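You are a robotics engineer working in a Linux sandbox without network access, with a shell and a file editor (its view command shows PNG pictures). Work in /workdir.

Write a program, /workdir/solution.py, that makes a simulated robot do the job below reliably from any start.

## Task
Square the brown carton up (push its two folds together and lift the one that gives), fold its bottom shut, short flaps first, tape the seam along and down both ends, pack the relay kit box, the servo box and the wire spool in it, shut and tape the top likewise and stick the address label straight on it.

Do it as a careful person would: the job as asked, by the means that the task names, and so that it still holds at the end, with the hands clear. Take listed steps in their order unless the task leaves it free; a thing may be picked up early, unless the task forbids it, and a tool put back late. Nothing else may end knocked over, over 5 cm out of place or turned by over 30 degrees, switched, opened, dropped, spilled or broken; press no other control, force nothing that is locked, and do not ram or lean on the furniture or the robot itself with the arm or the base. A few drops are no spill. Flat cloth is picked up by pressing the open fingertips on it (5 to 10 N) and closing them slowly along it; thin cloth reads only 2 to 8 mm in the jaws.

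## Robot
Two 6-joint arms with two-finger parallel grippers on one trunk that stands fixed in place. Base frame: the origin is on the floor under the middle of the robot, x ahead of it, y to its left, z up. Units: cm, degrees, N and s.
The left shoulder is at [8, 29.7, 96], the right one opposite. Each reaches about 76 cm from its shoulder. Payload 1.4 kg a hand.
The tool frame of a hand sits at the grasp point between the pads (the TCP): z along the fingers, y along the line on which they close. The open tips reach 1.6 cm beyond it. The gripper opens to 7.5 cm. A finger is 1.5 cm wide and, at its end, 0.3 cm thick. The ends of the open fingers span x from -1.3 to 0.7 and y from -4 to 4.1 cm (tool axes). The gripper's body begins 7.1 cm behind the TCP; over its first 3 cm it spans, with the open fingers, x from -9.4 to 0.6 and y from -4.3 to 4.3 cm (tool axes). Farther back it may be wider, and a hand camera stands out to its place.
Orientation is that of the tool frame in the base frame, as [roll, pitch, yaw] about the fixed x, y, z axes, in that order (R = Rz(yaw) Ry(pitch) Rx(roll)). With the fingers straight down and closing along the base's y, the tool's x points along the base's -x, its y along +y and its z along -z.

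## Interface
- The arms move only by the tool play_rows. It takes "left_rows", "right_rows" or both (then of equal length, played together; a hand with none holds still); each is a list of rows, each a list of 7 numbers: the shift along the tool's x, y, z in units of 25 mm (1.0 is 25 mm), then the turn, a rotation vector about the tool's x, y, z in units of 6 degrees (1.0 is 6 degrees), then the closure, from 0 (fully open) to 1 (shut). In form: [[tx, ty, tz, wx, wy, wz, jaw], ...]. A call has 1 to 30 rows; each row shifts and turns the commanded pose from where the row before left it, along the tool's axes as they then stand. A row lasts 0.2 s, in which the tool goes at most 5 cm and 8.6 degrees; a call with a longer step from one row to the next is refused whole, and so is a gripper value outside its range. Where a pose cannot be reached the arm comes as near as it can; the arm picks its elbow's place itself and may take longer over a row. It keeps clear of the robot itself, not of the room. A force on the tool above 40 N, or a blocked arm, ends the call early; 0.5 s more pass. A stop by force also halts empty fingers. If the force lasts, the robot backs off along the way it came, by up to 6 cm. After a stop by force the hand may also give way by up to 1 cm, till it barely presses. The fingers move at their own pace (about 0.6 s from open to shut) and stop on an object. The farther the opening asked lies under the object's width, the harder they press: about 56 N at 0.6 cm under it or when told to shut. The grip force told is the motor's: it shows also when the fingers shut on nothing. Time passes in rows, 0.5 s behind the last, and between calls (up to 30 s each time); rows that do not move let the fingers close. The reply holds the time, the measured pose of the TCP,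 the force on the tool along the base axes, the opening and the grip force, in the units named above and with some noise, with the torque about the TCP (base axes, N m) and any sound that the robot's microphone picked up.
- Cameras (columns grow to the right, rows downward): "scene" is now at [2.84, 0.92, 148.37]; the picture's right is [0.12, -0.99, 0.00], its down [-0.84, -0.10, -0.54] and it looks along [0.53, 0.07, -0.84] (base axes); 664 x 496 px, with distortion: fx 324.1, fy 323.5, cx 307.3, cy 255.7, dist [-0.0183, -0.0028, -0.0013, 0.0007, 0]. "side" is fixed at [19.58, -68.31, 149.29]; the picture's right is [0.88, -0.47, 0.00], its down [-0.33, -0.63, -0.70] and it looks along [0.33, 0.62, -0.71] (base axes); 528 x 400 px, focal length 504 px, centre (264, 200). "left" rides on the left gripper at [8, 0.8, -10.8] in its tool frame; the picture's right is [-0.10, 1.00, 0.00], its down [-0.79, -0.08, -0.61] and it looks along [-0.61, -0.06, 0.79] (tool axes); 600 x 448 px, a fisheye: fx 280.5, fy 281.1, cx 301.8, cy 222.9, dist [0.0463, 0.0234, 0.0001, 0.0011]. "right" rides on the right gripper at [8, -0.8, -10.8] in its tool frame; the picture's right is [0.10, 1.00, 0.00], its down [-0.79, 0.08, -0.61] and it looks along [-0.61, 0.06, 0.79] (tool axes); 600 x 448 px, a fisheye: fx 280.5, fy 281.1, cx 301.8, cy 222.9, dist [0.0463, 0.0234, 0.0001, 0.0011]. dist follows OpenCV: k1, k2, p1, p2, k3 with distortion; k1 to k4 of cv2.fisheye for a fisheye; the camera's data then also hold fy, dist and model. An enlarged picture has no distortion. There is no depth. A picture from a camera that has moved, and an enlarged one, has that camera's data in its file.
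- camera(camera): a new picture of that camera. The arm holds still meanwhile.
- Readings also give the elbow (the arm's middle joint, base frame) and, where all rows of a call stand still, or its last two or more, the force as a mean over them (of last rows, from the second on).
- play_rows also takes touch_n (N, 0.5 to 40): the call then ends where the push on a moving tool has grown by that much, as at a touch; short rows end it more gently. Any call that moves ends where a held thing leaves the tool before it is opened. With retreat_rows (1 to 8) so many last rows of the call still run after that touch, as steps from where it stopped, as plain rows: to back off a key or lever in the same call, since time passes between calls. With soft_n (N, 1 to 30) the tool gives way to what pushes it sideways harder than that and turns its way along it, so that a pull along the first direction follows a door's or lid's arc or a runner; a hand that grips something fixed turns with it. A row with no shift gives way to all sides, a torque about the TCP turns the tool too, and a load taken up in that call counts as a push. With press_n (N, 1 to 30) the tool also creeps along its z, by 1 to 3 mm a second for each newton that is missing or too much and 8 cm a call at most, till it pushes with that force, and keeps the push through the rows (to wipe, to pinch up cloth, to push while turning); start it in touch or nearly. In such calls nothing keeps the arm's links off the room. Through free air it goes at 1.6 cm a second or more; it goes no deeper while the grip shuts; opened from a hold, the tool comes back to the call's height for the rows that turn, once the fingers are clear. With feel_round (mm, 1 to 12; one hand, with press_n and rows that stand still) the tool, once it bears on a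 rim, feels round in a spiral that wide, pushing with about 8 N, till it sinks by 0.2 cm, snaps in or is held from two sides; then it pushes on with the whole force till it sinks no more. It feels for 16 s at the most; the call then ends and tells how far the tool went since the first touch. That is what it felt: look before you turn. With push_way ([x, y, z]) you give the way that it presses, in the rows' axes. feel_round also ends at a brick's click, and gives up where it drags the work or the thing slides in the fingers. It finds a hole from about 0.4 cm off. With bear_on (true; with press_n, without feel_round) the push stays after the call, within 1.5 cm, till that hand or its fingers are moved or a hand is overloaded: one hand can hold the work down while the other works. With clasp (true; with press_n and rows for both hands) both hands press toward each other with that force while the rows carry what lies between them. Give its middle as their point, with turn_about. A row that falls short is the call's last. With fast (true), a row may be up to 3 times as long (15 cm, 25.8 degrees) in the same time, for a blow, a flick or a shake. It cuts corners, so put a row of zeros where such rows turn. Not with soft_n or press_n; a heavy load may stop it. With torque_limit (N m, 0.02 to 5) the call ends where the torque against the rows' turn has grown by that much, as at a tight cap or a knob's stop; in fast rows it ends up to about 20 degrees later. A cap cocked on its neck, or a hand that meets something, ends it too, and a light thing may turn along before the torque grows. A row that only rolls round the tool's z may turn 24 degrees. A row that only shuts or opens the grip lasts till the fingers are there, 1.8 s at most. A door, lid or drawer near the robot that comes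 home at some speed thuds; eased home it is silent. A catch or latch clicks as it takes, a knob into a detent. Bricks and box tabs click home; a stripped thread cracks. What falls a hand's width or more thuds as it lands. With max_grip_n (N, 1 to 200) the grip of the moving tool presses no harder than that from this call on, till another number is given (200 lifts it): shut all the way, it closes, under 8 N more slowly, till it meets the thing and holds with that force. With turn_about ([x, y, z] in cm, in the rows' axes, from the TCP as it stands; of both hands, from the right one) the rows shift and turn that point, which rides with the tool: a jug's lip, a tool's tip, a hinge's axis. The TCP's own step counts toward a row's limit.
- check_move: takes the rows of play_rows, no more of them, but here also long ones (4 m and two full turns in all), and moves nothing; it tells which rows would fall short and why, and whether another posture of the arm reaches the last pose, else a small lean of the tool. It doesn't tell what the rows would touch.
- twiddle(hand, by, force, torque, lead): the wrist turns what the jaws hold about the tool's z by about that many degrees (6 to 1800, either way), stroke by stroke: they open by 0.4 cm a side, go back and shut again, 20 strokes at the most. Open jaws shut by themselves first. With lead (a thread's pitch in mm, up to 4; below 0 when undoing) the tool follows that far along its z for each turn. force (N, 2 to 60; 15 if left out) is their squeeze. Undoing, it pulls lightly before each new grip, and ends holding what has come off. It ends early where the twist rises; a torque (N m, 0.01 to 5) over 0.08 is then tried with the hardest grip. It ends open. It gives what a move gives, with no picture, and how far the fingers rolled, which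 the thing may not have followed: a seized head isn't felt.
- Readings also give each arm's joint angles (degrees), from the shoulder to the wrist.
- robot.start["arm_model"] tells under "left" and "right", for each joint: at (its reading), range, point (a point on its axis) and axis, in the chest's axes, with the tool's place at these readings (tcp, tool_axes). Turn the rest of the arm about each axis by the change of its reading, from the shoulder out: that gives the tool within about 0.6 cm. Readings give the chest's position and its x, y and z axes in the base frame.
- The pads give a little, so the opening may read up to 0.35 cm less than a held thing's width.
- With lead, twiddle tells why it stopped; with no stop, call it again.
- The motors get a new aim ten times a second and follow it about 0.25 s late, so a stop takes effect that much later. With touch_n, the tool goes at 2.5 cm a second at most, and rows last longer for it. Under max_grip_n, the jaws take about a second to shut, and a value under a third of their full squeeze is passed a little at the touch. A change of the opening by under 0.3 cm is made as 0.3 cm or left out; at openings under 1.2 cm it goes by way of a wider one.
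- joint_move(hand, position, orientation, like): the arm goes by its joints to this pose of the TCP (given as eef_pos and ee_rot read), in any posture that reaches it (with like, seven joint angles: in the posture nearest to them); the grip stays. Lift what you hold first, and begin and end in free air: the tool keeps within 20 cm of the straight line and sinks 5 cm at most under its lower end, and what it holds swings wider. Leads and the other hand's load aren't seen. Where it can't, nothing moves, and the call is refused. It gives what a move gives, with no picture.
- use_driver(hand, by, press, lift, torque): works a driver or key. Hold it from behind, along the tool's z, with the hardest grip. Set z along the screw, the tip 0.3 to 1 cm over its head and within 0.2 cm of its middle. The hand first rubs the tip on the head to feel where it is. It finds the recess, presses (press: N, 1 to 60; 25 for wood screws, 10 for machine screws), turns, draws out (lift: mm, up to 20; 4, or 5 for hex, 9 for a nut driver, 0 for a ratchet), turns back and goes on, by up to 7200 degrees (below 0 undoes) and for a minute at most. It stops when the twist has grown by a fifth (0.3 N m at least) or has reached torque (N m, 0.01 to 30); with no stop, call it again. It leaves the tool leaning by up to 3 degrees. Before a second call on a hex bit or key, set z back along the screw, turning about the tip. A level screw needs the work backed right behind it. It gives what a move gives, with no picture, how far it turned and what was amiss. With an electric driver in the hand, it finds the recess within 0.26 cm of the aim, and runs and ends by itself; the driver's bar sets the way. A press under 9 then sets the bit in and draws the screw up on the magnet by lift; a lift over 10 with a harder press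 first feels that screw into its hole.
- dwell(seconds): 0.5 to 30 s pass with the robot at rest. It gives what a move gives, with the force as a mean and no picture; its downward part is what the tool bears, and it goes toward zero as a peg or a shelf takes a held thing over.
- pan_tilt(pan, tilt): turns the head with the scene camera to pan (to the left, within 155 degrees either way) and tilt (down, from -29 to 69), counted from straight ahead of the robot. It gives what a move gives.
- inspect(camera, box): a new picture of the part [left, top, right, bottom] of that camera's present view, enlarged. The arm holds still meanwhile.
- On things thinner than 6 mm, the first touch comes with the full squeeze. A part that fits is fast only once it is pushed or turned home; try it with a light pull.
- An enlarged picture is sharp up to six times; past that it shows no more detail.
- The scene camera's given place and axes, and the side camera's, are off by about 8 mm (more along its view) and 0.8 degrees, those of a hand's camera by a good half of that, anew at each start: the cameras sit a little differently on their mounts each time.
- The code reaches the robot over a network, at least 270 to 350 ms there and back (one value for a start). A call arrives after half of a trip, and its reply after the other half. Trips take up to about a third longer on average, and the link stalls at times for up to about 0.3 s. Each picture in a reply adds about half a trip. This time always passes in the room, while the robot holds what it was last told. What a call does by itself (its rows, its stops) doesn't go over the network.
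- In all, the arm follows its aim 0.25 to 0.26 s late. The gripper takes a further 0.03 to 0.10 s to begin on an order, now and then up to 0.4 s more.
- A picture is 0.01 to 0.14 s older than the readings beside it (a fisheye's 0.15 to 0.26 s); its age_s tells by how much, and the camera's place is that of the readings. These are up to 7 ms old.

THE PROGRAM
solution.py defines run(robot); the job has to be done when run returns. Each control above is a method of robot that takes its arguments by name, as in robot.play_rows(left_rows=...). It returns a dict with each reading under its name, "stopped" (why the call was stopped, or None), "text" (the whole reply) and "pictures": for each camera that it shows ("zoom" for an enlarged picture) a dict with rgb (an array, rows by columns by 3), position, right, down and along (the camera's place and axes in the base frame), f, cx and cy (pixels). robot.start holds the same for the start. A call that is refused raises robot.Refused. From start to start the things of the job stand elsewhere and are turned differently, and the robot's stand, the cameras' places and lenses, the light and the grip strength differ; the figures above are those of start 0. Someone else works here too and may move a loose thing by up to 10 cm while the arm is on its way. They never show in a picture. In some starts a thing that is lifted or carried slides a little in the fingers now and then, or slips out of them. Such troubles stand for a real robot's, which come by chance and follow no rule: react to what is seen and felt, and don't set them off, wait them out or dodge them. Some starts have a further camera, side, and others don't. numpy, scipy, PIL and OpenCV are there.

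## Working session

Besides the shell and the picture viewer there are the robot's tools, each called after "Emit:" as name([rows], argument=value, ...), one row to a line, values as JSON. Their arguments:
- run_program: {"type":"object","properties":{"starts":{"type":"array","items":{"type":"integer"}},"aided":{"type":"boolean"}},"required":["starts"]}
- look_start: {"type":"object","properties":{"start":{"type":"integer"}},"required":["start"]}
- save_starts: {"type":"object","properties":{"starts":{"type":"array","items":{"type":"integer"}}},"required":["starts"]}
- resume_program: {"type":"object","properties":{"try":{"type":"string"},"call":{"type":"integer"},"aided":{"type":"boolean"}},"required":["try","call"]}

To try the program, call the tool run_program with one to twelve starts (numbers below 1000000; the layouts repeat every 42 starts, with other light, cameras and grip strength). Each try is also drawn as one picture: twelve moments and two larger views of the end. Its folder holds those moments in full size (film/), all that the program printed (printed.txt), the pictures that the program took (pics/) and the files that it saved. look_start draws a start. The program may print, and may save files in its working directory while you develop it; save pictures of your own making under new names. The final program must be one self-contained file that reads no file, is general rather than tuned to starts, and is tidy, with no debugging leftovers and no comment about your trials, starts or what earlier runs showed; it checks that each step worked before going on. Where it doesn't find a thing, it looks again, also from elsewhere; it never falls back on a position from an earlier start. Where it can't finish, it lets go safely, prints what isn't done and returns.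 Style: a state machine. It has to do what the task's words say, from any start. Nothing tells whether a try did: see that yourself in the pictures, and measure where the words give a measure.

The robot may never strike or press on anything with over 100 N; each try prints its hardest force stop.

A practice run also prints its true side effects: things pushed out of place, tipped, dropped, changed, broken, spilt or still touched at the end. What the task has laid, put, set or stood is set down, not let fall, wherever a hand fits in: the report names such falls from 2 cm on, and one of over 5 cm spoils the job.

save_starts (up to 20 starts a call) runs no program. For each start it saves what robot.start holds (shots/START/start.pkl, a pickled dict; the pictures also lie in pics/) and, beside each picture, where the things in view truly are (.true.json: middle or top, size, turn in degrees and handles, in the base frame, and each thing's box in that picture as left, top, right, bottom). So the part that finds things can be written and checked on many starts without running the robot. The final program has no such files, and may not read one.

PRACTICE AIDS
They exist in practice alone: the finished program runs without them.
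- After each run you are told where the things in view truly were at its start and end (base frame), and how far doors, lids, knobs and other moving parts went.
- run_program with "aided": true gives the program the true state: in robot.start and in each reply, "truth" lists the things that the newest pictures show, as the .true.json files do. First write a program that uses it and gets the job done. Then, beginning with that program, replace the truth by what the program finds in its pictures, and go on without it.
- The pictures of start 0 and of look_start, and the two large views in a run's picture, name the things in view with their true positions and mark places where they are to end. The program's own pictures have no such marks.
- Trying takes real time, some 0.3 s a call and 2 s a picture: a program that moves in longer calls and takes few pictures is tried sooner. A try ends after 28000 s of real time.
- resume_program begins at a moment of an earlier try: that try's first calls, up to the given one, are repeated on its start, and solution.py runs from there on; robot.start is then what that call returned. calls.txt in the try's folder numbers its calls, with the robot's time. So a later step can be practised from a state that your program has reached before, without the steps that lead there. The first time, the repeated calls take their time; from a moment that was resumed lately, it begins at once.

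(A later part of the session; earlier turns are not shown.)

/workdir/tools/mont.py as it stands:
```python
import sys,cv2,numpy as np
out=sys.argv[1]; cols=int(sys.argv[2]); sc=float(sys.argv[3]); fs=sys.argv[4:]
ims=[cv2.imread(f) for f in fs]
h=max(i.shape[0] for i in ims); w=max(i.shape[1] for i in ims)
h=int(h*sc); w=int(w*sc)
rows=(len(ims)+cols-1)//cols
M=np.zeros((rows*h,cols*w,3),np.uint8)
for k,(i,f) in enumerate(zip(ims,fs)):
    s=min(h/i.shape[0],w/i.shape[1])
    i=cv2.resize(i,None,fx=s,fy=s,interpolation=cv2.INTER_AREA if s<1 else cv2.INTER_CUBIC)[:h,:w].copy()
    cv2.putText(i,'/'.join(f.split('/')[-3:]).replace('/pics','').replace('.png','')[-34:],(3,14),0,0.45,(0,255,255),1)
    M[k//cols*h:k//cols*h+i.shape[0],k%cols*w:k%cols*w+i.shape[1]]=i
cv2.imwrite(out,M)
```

```bash
cd /workdir && cat src/e_fit.py
```

```text
# ---------------------------------------------------------------- seeing how the carton stands

RIM = np.array([(a, 0, b) if k else (b, 0, a) for k in (0, 1) for b in (-1, 1) for a in np.linspace(-0.88, 0.88, 7)])
RIM_WAYS = np.repeat([Z, X], len(RIM) // 2, 0)


class CartonFit:
    """Rates how well a carton explains a picture, by the card within its outline and the contrast along its edges."""

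    def __init__(self, shot, near):
        self.shot = shot
        self.scale = scale = shot.scale(near)
        self.shrink = min(1.0, 4 / scale)
        vote = np.where(shot.colour('card') | shot.colour('tape'), 1.0, -1.0) * shot.free
        self.vote = cv2.resize(vote, None, fx=self.shrink, fy=self.shrink, interpolation=cv2.INTER_AREA)
        self.cell = 1 / (self.shrink * scale) ** 2
        slopes = np.array([np.gradient(cv2.GaussianBlur(image, (0, 0), 0.05 * scale))[::-1]
                           for image in (shot.light, shot.red - shot.blue)]) * scale
        across = np.linalg.norm(np.einsum('dk,cdvu->kcvu', DIRECTIONS[:, :24:3], slopes), axis=1)
        across = across / (across + 0.5)
        self.contrast = np.array([cv2.GaussianBlur((across[k] - 0.5 * across[k - 4] - 0.1) * shot.free, (0, 0), 0.15 * scale)
                                  for k in range(8)])

    def outline(self, carton):
        mask = np.zeros(self.vote.shape, np.uint8)
        pixels = np.clip((self.shot.pixels(carton.points) + 0.5) * self.shrink - 0.5, -2000, 2000)
        for corners in np.round(16 * pixels).astype(np.int32):
            cv2.fillConvexPoly(mask, cv2.convexHull(corners), 1, shift=4)
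        return mask

    def area_score(self, carton):
        return self.cell * self.vote[self.outline(carton) > 0].sum()

    def edges(self, carton):
        """The contrast at the points of the panels' rims that are in sight, and the length that each point stands for.

        Rims that fall together in the picture share their length."""
        turned = np.swapaxes(carton.axes, 1, 2)
        points = (carton.middles[:, None] + (RIM * carton.half[:, None]) @ turned).reshape(-1, 3)
        ways, lengths = (RIM_WAYS @ turned).reshape(-1, 3), (carton.half @ RIM_WAYS.T).ravel() / 3.5
        local = (points - carton.middles[:, None]) @ carton.axes
        eye = (self.shot.origin - carton.middles[:, None]) @ carton.axes
        share = local[..., 1] / (local[..., 1] - eye[..., 1] + 1e-9)
        through = np.abs(local + share[..., None] * (eye - local))[..., ::2] < carton.half[:, None, ::2]
        seen = ~((share > 0.003) & (share < 1) & through.all(-1)).any(0) & self.shot.shows(points)
        pixels = self.shot.pixels(points[seen])
        ways = (self.shot.pixels(points[seen] + ways[seen]) - pixels) @ (1, 1j) / self.scale + 1e-9
        lengths, ways, spots = lengths[seen] * np.abs(ways), ways / np.abs(ways), pixels @ (1, 1j) / self.scale
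        apart = (spots - spots[:, None]) / ways[:, None]
        common = np.clip((lengths + lengths[:, None]) / 2 - np.abs(apart.real), 0, np.minimum(lengths, lengths[:, None]))
        common *= np.maximum(1 - (apart.imag / 0.7) ** 2, 0) * np.maximum(1 - 10 * (ways / ways[:, None]).imag ** 2, 0)
        normal = np.round(np.angle(ways) / np.pi * 8 + 4) % 8
        return ndimage.map_coordinates(self.contrast, [normal, pixels[:, 1], pixels[:, 0]], order=1), lengths ** 2 / common.sum(1)

    def score(self, carton):
        contrast, lengths = self.edges(carton)
        return self.area_score(carton) + 1.5 * contrast @ lengths

    def centred(self, carton):
        """The carton, slid to where its outline covers the most card."""
        mask = self.outline(carton)
        left, top, width, height = cv2.boundingRect(mask)
        if min(width, height) < 4:
            return carton
        reach = int(14 / np.sqrt(self.cell))
        vote = np.pad(self.vote, reach).astype(np.float32)[top:top + height + 2 * reach, left:left + width + 2 * reach]
        by = cv2.minMaxLoc(cv2.matchTemplate(vote, mask[top:top + height, left:left + width].astype(np.float32), cv2.TM_CCORR))[3]
        pixel = self.shot.pixels(carton.centre) + (np.array(by) - reach) / self.shrink
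        return carton.but(place=np.r_[self.shot.ground(pixel, carton.centre[2]), carton.place[2]])

    def refined(self, carton, steps, flaps=(), rigid=False):
        """Climbs to the best fit, by steps of the given sizes (cm); only the named flaps may move."""
        moves = np.eye(12)[:4] * vec(1, 1, 5, 7, *[0] * 8)
        if carton.tilt == 0:
            moves = np.vstack([moves, moves[2] - 0.7 * moves[3]])
        else:
            moves = np.vstack([moves, moves[3] + np.r_[-0.9 * sin(carton.corner) * carton.R[:2, 0], np.zeros(10)]])
        moves = np.vstack([moves[:3] if rigid or carton.corner < 5 else moves, 10 * np.eye(12)[[4 + k for k in flaps]]])
        state, best = np.r_[carton.place, carton.corner, carton.flaps], self.score(carton)
        for step in steps:
            for _ in range(12):
                before = best
                for move in np.vstack([moves, -moves]):
                    new = state + step * move
                    varied = carton.but(place=new[:3], corner=max(new[3], 2), flaps=new[4:])
                    score = self.score(varied)
                    if score > best:
                        state, best, carton = new, score, varied
                if best < before + 0.05:
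                    break
        return carton

    def best(self, guess, flaps=(), rigid=False):
        """The fit that a guess leads to, with the named flaps free to stand at any of the angles given for them."""
        starts = [guess] + [self.centred(guess.but(place=guess.place + a * Z)) for a in (-25, -12, 0, 12, 25)]
        carton = self.refined(max(starts, key=self.area_score), (1.5, 0.6), (), rigid)
        for _ in range(2):
            for k in flaps:
                carton = max((carton.folded([k], a) for a in flaps[k]), key=self.score)
            carton = self.refined(carton, (0.8, 0.3, 0.12), flaps, rigid)
        return carton

    def doubt(self, carton):
        """The share of a band along the outline that shows card on the wrong side of it."""
        mask, band = self.outline(carton), disc(1.5 / np.sqrt(self.cell))
        inner, outer = (mask > 0) & (cv2.erode(mask, band) == 0), (mask == 0) & (cv2.dilate(mask, band) > 0)
        wrong = np.maximum(-self.vote[inner], 0).sum() + 0.5 * np.maximum(self.vote[outer], 0).sum()
        return (wrong + 20) / (np.abs(self.vote[inner | outer]).sum() + 20)


def find_inside(shot, carton, name):
    """Where a thing's colour shows within the carton, in the carton's axes."""
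    colour, half = ITEMS[name]
    local = np.stack(grid(np.arange(-10, 10.1, 0.5), np.arange(-7, 7.1, 0.5), [FLOOR + 2 * half[2] - DEPTH / 2]), -1)
    seen = local[shot.sample(shot.colour(colour), carton.centre + local @ carton.R.T, 0) > 0]
    return seen[:, :2].mean(0) if len(seen) > 12 else None


def taped_share(shot, carton):
    """The share of the seam that is covered with tape."""
    points = np.array([[carton.on_top(x, y) for y in (-1.2, -0.6, 0, 0.6, 1.2)] for x in np.arange(-9.5, 9.6, 0.5)])
    return np.mean(shot.sample(shot.colour('tape'), points).mean(1) > 0.5)


def find_stuck_label(shot, carton):
    """The label's place (x, y, heading) on the carton's top, in the carton's axes."""
    level = carton.on_top(0, 0)[2]
    radius = 0.45 * shot.scale(carton.centre)
    paper = shot.outline([carton.hull()]) & (shot.red - shot.blue < 0.22) & (shot.light > -0.3)
    fits = [shot.fit(blob, cuboid(LABEL, (level - TABLE) * Z), range(0, 180, 15))
            for blob in shot.blobs(opened(closed(paper, radius), 2 * radius), 60, 120, level)]
    place = best_of(fits, 0.5)
    return None if place is None else np.r_[(place - carton.place)[:2] @ carton.R[:2, :2], wrap(place[2] - carton.place[2], 180)]


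def find_carton(shot, like):
    """The two likeliest ways in which a carton, with its flaps as they were, stands in a wide picture."""
    fit, guesses = CartonFit(shot, like.centre), []
    stances = [(tilt, like.corner) for tilt in {0, 90, like.tilt}] if like.corner > 30 else []
    if like.flaps.max() < 30:
        stances += [(90, 2), (90, 55), (0, 60)]
    for blob in shot.blobs(opened(shot.colour('card') | shot.colour('tape'), 2), 220, 3000)[:3]:
        middle = shot.ground((blob.min(0) + blob.max(0)) / 2, TABLE + 6)
        guesses += [fit.centred(like.but(place=np.r_[middle, like.place[2] + a], tilt=tilt, corner=corner))
                    for tilt, corner in stances for a in range(-90, 90, 15)]
    guesses = [fit.refined(guess, (1.5, 0.6)) for guess in sorted(guesses, key=fit.area_score)[-6:]]
    return sorted(guesses, key=fit.score)[:-3:-1]
```

```bash
cd /workdir && R=runs/075_start112/pics; python3 tools/mont.py view/m.png 4 0.55 $R/{285,288,293,295,301,303,309,310,313,318,320,327,329,337,338,340}_zoom.png
```

```text
(no output)
```

View /workdir/view/m.png

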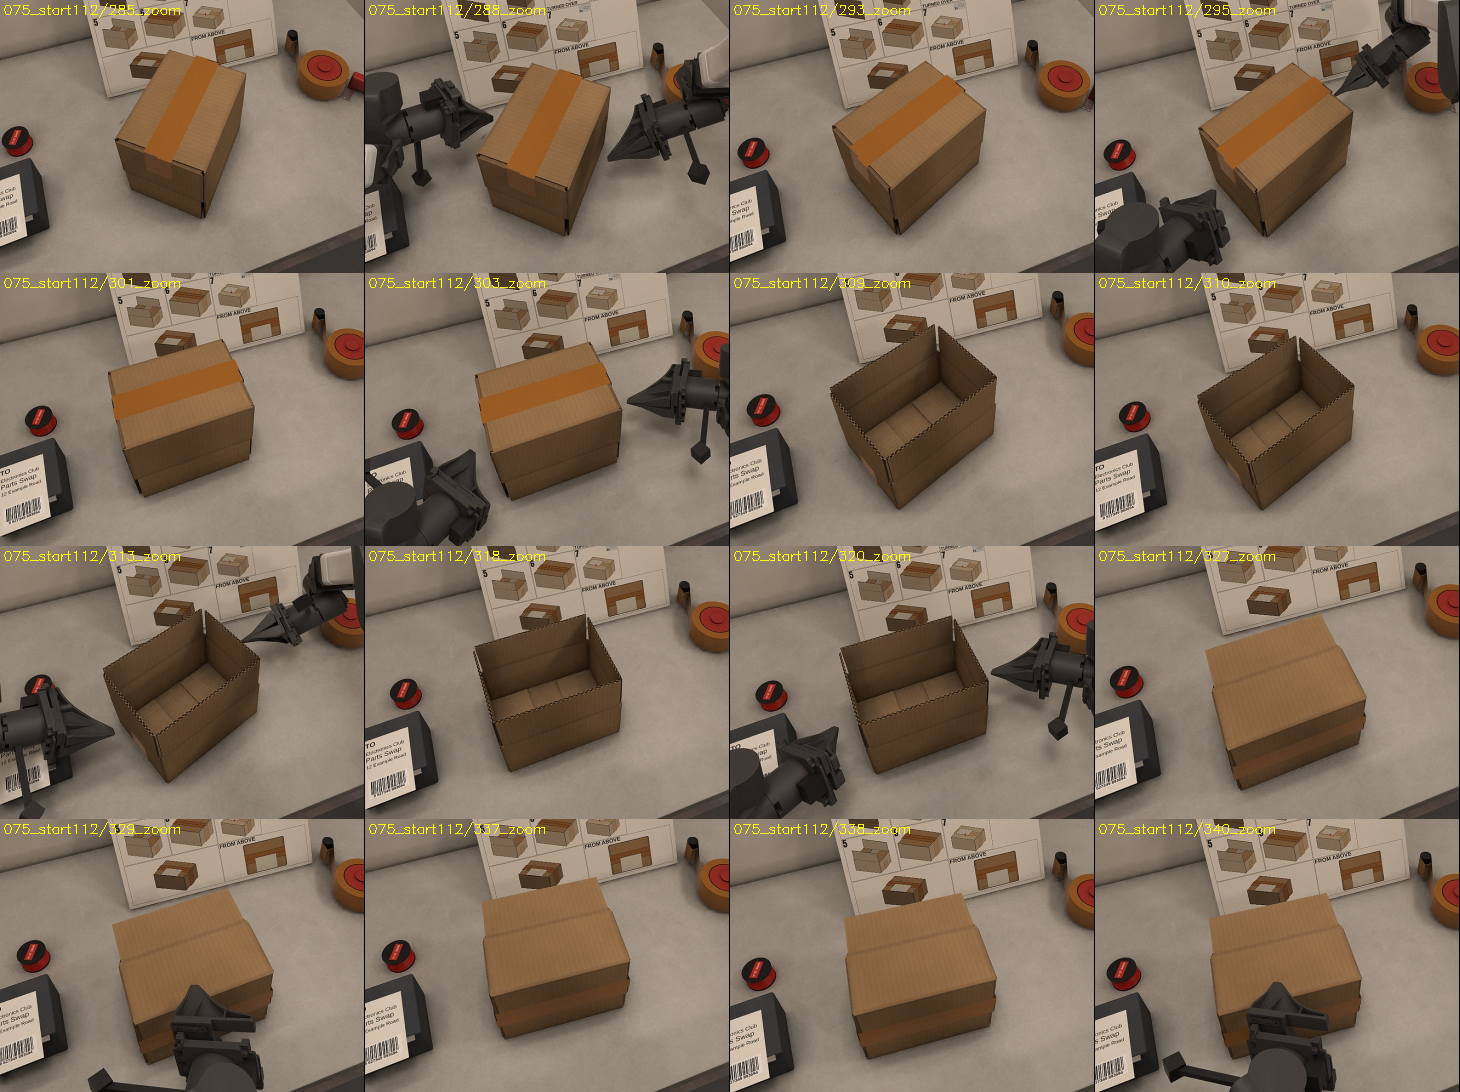

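View /workdir/runs/075_start110/film.png

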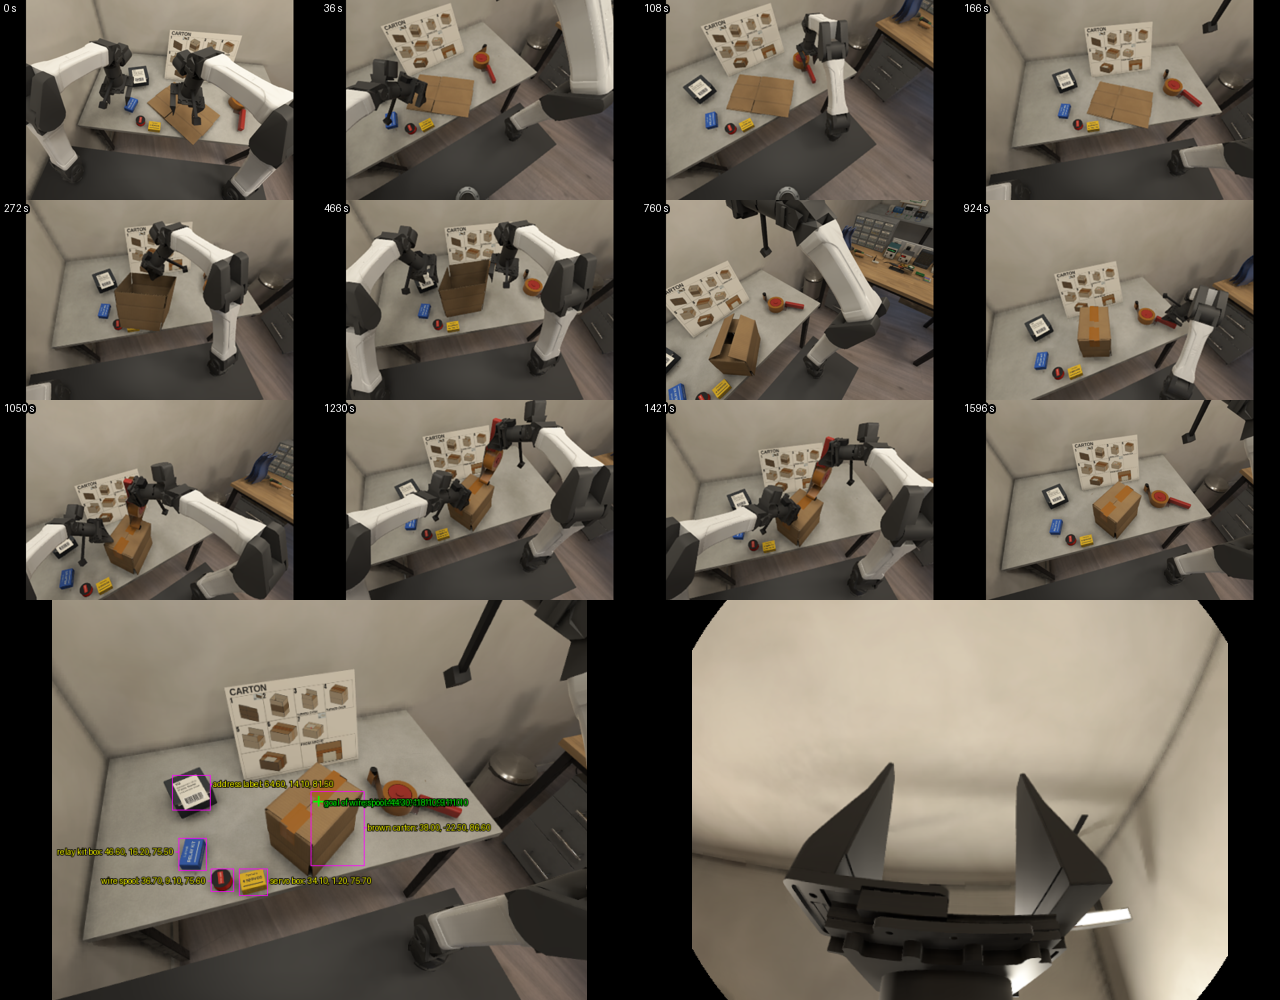

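```bash
cd /workdir && R=runs/075_start110; ls $R/pics/*.png | xargs -n1 basename | sed 's/.png//' | tr '\n' ' '; grep -v -E "play_rows$|inspect$|camera$|pan_tilt$|dwell$" $R/calls.txt | head
```

```text
000_left 000_right 000_scene 000_side 004_scene 006_scene 008_scene 010_scene 011_zoom 015_left 018_left 020_left 023_left 025_left 028_left 030_left 033_zoom 036_right 038_right 041_right 043_right 046_right 048_right 051_right 054_zoom 055_zoom 058_right 072_scene 073_zoom 077_scene 078_zoom 088_zoom 090_zoom 127_zoom 129_zoom 140_zoom 143_zoom 153_zoom 155_zoom 163_zoom 166_zoom 173_zoom 176_zoom 194_zoom 195_zoom 198_zoom 205_zoom 208_zoom 218_zoom 220_zoom 232_zoom 234_zoom 242_zoom 244_zoom 264_zoom 266_zoom 273_zoom 276_zoom 295_zoom 297_scene 298_zoom 300_right 309_scene 310_zoom 312_zoom 327_zoom 368_zoom 369_zoom 370_zoom 372_scene 373_zoom 376_scene 377_zoom 382_zoom 384_right 393_scene 394_zoom 396_zoom 411_zoom 451_zoom 452_zoom 453_zoom 454_zoom 456_zoom 463_scene 464_zoom 466_right 474_zoom 476_zoom 492_zoom 531_zoom 532_zoom 533_zoom 535_scene 536_zoom 539_scene 540_zoom 545_zoom 547_right 555_zoom 557_zoom 573_zoom 608_zoom 609_zoom 611_scene 612_zoom 615_scene 616_zoom 621_zoom 623_right 636_zoom 101 242.9 s joint_move
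102 243.9 s joint_move
181 513.1 s joint_move
182 514.2 s joint_move
193 573.9 s joint_move
194 574.9 s joint_move
```

```bash
cd /workdir && R=runs/075_start110/pics; python3 tools/mont.py view/m.png 5 0.45 $R/{163,173,194,205,218,232,242,264,273,295,310,312,327,368,394,396,411,451,474,476,492,531,557,573,608}_zoom.png
```

```text
(no output)
```

View /workdir/view/m.png

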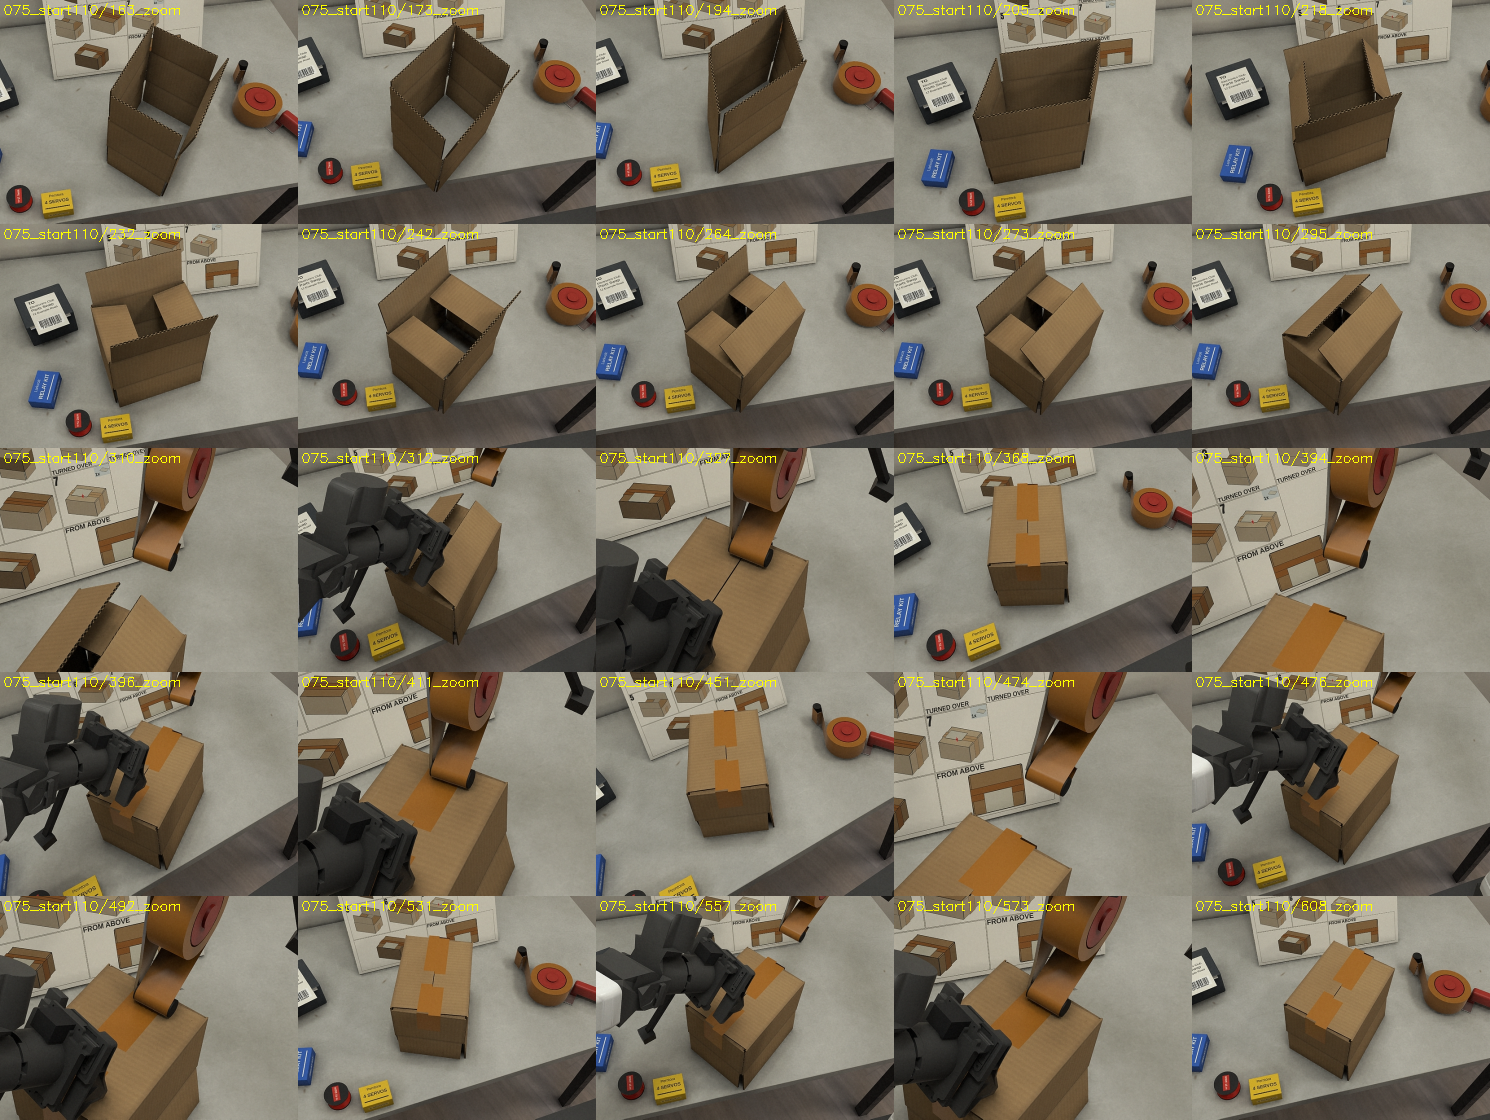

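```bash
cd /workdir && R=runs/075_start110/pics; python3 tools/mont.py view/m.png 3 0.8 $R/{327,368,451,531,573,608}_zoom.png; sed -n 275,345p runs/075_start110/calls.txt | awk '{printf "%s %s %s; ", $1, $2, substr($4,1,4)}'; echo; cat dev/harness.py
```

```text
275 811.2 play; 276 813.6 play; 277 815.1 play; 278 816.5 play; 279 818.6 play; 280 820.4 play; 281 822.1 play; 282 824.1 play; 283 825.7 play; 284 827.4 play; 285 827.7 insp; 286 829.8 play; 287 831.7 play; 288 836.3 play; 289 840.5 play; 290 844.2 play; 291 846.6 play; 292 849.1 play; 293 851.5 play; 294 853.9 play; 295 856.4 play; 296 857.8 play; 297 859.0 play; 298 860.3 play; 299 861.5 play; 300 862.5 play; 301 863.7 play; 302 865.0 play; 303 866.2 play; 304 868.0 play; 305 870.2 play; 306 872.6 play; 307 876.1 play; 308 878.7 play; 309 881.4 play; 310 884.7 play; 311 886.9 play; 312 889.8 play; 313 892.0 play; 314 896.4 play; 315 901.1 play; 316 908.4 play; 317 912.0 play; 318 916.2 play; 319 919.3 play; 320 921.9 play; 321 923.7 play; 322 930.2 play; 323 930.5 insp; 324 932.3 insp; 325 933.8 insp; 326 937.9 pan_; 327 938.2 came; 328 938.7 insp; 329 946.8 play; 330 948.6 pan_; 331 948.9 came; 332 949.4 insp; 333 952.0 play; 334 956.3 play; 335 958.5 play; 336 965.2 play; 337 965.5 insp; 338 973.9 play; 339 974.2 came; 340 977.3 play; 341 979.2 play; 342 981.2 play; 343 982.6 play; 344 989.8 play; 345 991.0 play; 


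# ================================================================ DEV HARNESS (not part of the final program)
import os, glob, pickle, copyreg, time, traceback
np.set_printoptions(precision=1, suppress=True, linewidth=200, legacy='1.25')
def startno():
    m = re.search(r'start(\d+)', os.getcwd()); return int(m.group(1)) if m else 0
def sig(r): return np.r_[r['time_s'] / 5, r['left_eef_pos'], r['right_eef_pos'], r['left_grip_width'], r['right_grip_width']]
def dump(c): return c and (c.place, c.tilt, c.corner, c.flaps, c.contents)
def show(c): return '%s t%d c%.0f f%s' % (c.place, c.tilt, c.corner, c.flaps.round().astype(int))
def in_hand(job, r):
    for h, v in job.held.items():
        t = next((t for t in r.get('truth') or [] if v.name in t['name'] and 'centre' in t), None)
        if t:
            p, R = as_true(h, (np.array(r[h + '_eef_pos']), Rotation.from_euler('xyz', r[h + '_ee_rot'], degrees=True).as_matrix()), ARM_ERRORS[h])
            yield '%s%s g%.0f' % (v.name[:3], v.grip.R @ (R.T @ (np.array(t['centre']) - p)) + v.grip.at, r[h + '_grip_force'])
class Spy:
    def __init__(s, robot): s.robot, s.start, s.Refused, s.n, s.truth, s.fresh, s.heard = robot, robot.start, robot.Refused, 0, {}, {}, []
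    def __getattr__(s, name):
        def call(**k):
            s.n += 1; r = getattr(s.robot, name)(**k)
            if 'left_eef_pos' in r:
                with open('text.txt', 'a') as f: say('@%d %s' % (s.n, name), {a: b for a, b in k.items() if 'rows' not in a}, *['%s m%s aim%s F%s w%.1f' % (h[0], np.array(r[h + '_eef_pos']), s.job.arms.aim[h][0], np.array(r[h + '_force']), r[h + '_grip_width']) for h in HANDS], r['stopped'] or '', *re.findall('heard:.*', r['text']), *in_hand(s.job, r), file=f)
            if r.get('pictures'):
                s.fresh = {t['name']: t for t in r.get('truth') or []}; s.truth.update(s.fresh)
                for kind, pic in r['pictures'].items(): s.job.log(kind, pic)
            if r.get('stopped') and 'touch' not in r['stopped'] and 'as was asked' not in r['stopped']: print('  STOP@%d' % s.n, r['stopped'][:110])
            if 'out of reach' in r['text'] or 'would meet' in r['text']: print('  SHORT@%d' % s.n, [l for l in r['text'].split('\n') if 'reach' in l or 'meet' in l][0][:230], [np.round(r[h + '_joint angles']) for h in HANDS])
            s.heard += [l[7:] for l in r['text'].split('\n') if l.startswith('heard')]
            return r
        return call
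NAMES = ['brown carton' + (' %s wall' % w if w != 'front' else '') for w in ('front', 'right', 'back', 'left')] + \
        ['brown carton %s %s flap' % (w, e) for e in ('bottom', 'top') for w in ('front', 'right', 'back', 'left')]
def true_carton(T, expected, flipped):
    have = [k for k in range(12) if NAMES[k] in T and 'centre' in T[NAMES[k]]]
    if len(have) < 2: return None
    P = np.array([T[NAMES[k]]['centre'] for k in have]); old = expected.other_end().flaps if flipped else expected.flaps
    fl = [T[NAMES[k]]['now'] if k in have else None for k in range(4, 12)]
    fl = [f if f is not None else (fl[(k + 2) % 4 + k // 4 * 4] or old[k]) for k, f in enumerate(fl)]
    cs = [180 - T[n]['now'] if 'back' in n else T[n]['now'] for n in NAMES[1:4] if n in T]
    corner = cs[0] if cs else expected.corner
    best = None
    for tilt in (0, 90, -90, 180):
        M = Carton(vec(0, 0, 0), tilt, corner, fl).middles[have]; a, b = M - M.mean(0), P - P.mean(0)
        h = np.degrees(np.arctan2((a[:, 0] * b[:, 1] - a[:, 1] * b[:, 0]).sum(), (a[:, :2] * b[:, :2]).sum()))
        t = P.mean(0) - rz(h) @ M.mean(0); e = np.abs(M @ rz(h).T + [t[0], t[1], 0] - P).mean()
        if best is None or e < best[0]: best = (e, Carton(vec(t[0], t[1], h), tilt, corner, fl))
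    c = best[1].other_end() if flipped else best[1]
    if best[0] > .3: print('   (truth misfit %.1f)' % best[0])
    if c.tilt == 0: return c.facing(expected.place[2])
    if c.tilt == -expected.tilt: c = Carton(c.place + vec(0, 0, 180), -c.tilt, c.corner, c.flaps[[2, 3, 0, 1, 6, 7, 4, 5]])
    return c.but(place=vec(*c.place[:2], expected.place[2] + wrap(c.place[2] - expected.place[2])))
class DevJob(Job):
    def log(s, kind, pic):
        pic = dict(pic); pic['rgb'] = cv2.imencode('.jpg', pic['rgb'], [1, 95])[1]
        with open('looks.pkl', 'ab') as f:
            pickle.dump(('hand' if kind in HANDS else kind, s.machine.state, pic, s.eyes.mount, s.eyes.grey, np.vstack([s.arms.balls(h) for h in HANDS]), dict(s.room.places),
                         {h: s.arms.pose(h) for h in HANDS}, dump(s.carton), s.robot.fresh, dict(n=s.robot.n, cam=kind, aim=dict(s.arms.aim), opening={h: s.arms.opening(h) for h in HANDS}, bottom_done=s.bottom_done,
                         held={h: (v.name, tuple(v.grip), v.place) for h, v in s.held.items()}, read={h: s.arms.reading(h) for h in HANDS}, errors=dict(ARM_ERRORS), hand_mounts=dict(s.eyes.hand_mounts))), f)
    def calibrate(s):
        r = Job.calibrate(s); print('  errors', *[np.r_[ARM_ERRORS[h], s.eyes.hand_mounts[h]] for h in HANDS]); return r
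    def look(s, *guesses, **k):
        before = s.carton
        shot = Job.look(s, *guesses, **k)
        t = true_carton(s.robot.fresh, s.carton, s.bottom_done)
        if VERBOSE and np.abs(before.points - s.carton.points).max() > .6: print('  see', show(s.carton), 'off', s.carton.place - before.place)
        if t is not None and np.abs(t.points - s.carton.points)[:4].max() > .8: print('  TRUE', show(t), 'seen', show(s.carton))
        elif t is not None and np.abs(t.flaps - s.carton.flaps)[:4].max() > 4: print('  true flaps', t.flaps[:4].round().astype(int))
        if s.carton.contents or s.machine.state == 'check_in': print('  in', *['%s%s' % (n[:3], np.r_[(np.array(s.robot.fresh[n]['centre']) - s.carton.at(0, 0, -DEPTH / 2)) @ s.carton.R, wrap(s.robot.fresh[n]['yaw'] - s.carton.place[2], 180), s.robot.fresh[n].get('tilt', 0)]) for n in ITEMS if n in s.robot.fresh and np.linalg.norm(s.robot.fresh[n]['centre'] - s.carton.centre) < 12])
        return shot
    def close_look(s, hand, name):
        off = Job.close_look(s, hand, name); print('  close', name[:5], off[:2]); return off
    def bring(s, *a, **k):
        t = time.process_time(); p = Job.bring(s, *a, **k); print('  bring', s.carton.place, '%.1f cpu%.0f' % (p.score, time.process_time() - t)); return p
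    def save(s):
        s.arms.play({LEFT: [s.arms.aim[LEFT]]})
        d = {k: v for k, v in s.__dict__.items() if k not in ('robot', 'arms', 'eyes', 'room', 'carton', 'held', 'machine')}
        v = s.eyes.view
        with open('state4.pkl', 'ab') as f:
            pickle.dump((sig(s.arms.reply), d, dump(s.carton), s.room.__dict__, (s.arms.aim, s.arms.jaw, s.arms.load, s.arms.astray), (s.eyes.mount, s.eyes.grey, v and v.picture), s.robot.n,
                         {h: (v.name, tuple(v.grip), v.place) for h, v in s.held.items()}, s.machine.state, dict(ARM_ERRORS), s.eyes.hand_mounts), f)
    def restore(s):
        for f in sorted(glob.glob('/workdir/runs/*_start%d/state4.pkl' % startno()))[::-1]:
            with open(f, 'rb') as fh:
                while True:
                    try: e = pickle.load(fh)
                    except EOFError: break
                    if np.abs(e[0] - sig(s.robot.start)).max() < .5:
                        s.__dict__.update({k: v for k, v in e[1].items()}); s.carton = e[2] and Carton(*e[2]); s.room.__dict__.update(e[3])
                        s.arms.aim, s.arms.jaw, s.arms.load, s.arms.astray = e[4]; s.eyes.mount, s.eyes.grey, pic = e[5]; s.eyes.view = pic and s.eyes._shot(pic); s.robot.n = e[6]
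                        s.held = {h: Held(v[0], Grip(*v[1]), v[2]) for h, v in e[7].items()}; s.machine.state = e[8]
                        if len(e) > 9: ARM_ERRORS.update({h: np.r_[v, np.zeros(9 - len(v))] for h, v in e[9].items()}); s.eyes.hand_mounts = e[10]
                        return True
        print('NO SAVED STATE')
say = print
def print(*a):
    with open('log.txt', 'a') as f:
        say(*a, file=f)
        if a and re.match(r'[\w ]+: ', str(a[0])) and a[0][0] != ' ':
            TROUBLES.append(a[0][:70])
            if sys.exc_info()[0] and not issubclass(sys.exc_info()[0], Failed): say(traceback.format_exc()[-1200:], file=f)
import sys
TROUBLES = []
_go0, _sight0 = Stroke.go, Stroke.sight
def _go1(s, x, z, e, push=(0, 0), step=0.5):
    r = _go0(s, x, z, e, push, step)
    with open('tape.txt', 'a') as f: say('@%d go %.1f %.1f e%d %s sd%.1f m%s' % (s.arms.robot.n, x, z, e, vec(*push), s.side, (s.roller() - s.carton.on_top(0, 0)) @ s.carton.R), *re.findall('heard:(.*)', s.arms.reply['text']), file=f)
    return r
def _sight1(s): r = _sight0(s); print('  aside %.1f' % s.aside, r); return r
Stroke.go, Stroke.sight = _go1, _sight1
def LOG(what, value, shrink, arms, tips):
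    T = {t['name']: t for t in arms.reply.get('truth') or []}; w = T.get('brown carton right wall') or T.get('brown carton left wall')
    with open('sq.txt', 'a') as f: say(what, value, 'th', w and w['now'], 'shr %.1f' % shrink, 'L', arms.point(LEFT) - tips[LEFT], 'R', arms.point(RIGHT) - tips[RIGHT], 'F', np.array(arms.reply['right_force']), 'w', arms.opening(RIGHT), T.get('brown carton', {}).get('foot_top_z'), file=f)
def run(robot):
    spy = Spy(robot); spy.job = job = DevJob(spy); job.machine = m = Machine(job)
    if robot.start['time_s'] > 0: job.restore()
    RESUMED(job); t0 = time.time()
    stop = lambda: STOP_AT in (m.state, (m.state, job.bottom_done))
    try:
        while m.state and not stop() and sum(m.failures.values()) <= MAX_FAILS:
            job.save(); print('%s @%d t=%d' % (m.state, spy.n, job.arms.reply['time_s']), *Counter(' '.join(spy.heard).replace(',', '').split()).items()); spy.heard.clear()
            m.step()
    except Exception: print(traceback.format_exc()[-900:])
    job.save(); print('end %s @%d t=%d real=%d cpu=%d' % (m.state, spy.n, job.arms.reply['time_s'], time.time() - t0, time.process_time()), *spy.heard)
    say('end', m.state, job.bottom_done, TROUBLES[:4])
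    if QUIET: robot.pan_tilt(pan=150, tilt=-25)
VERBOSE, STOP_AT, MAX_FAILS, QUIET = True, 'never', 2.9, True
RESUMED = lambda job: None
```

View /workdir/view/m.png

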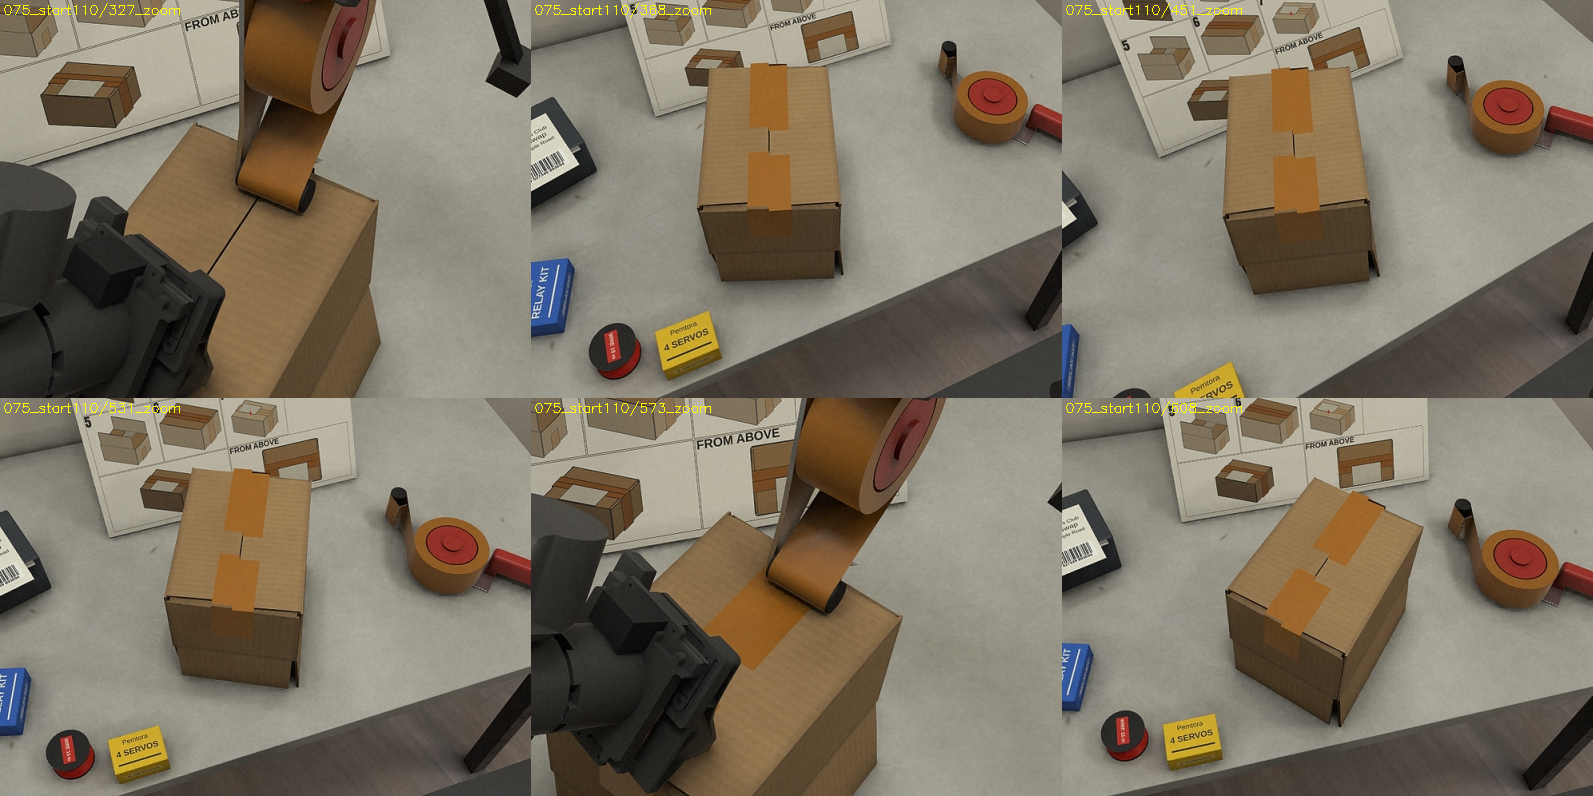

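```bash
cd /workdir && grep -l "not laid" runs/*/log.txt runs/*/printed.txt 2>/dev/null; for f in $(grep -l "not laid" runs/*/log.txt); do echo $f; grep -E "^(tape|turn_over|return_gun|end)" $f | cut -c1-110; done
```

```text
runs/073_start38/log.txt
runs/073_start38/printed.txt
runs/075_start110/printed.txt
runs/073_start38/log.txt
tape @209 t=573
turn_over @267 t=721 ('rip', 17) ('snap', 1)
tape @483 t=1332
tape: the tape is not laid all along
end None @576 t=1645 real=2172 cpu=393
```

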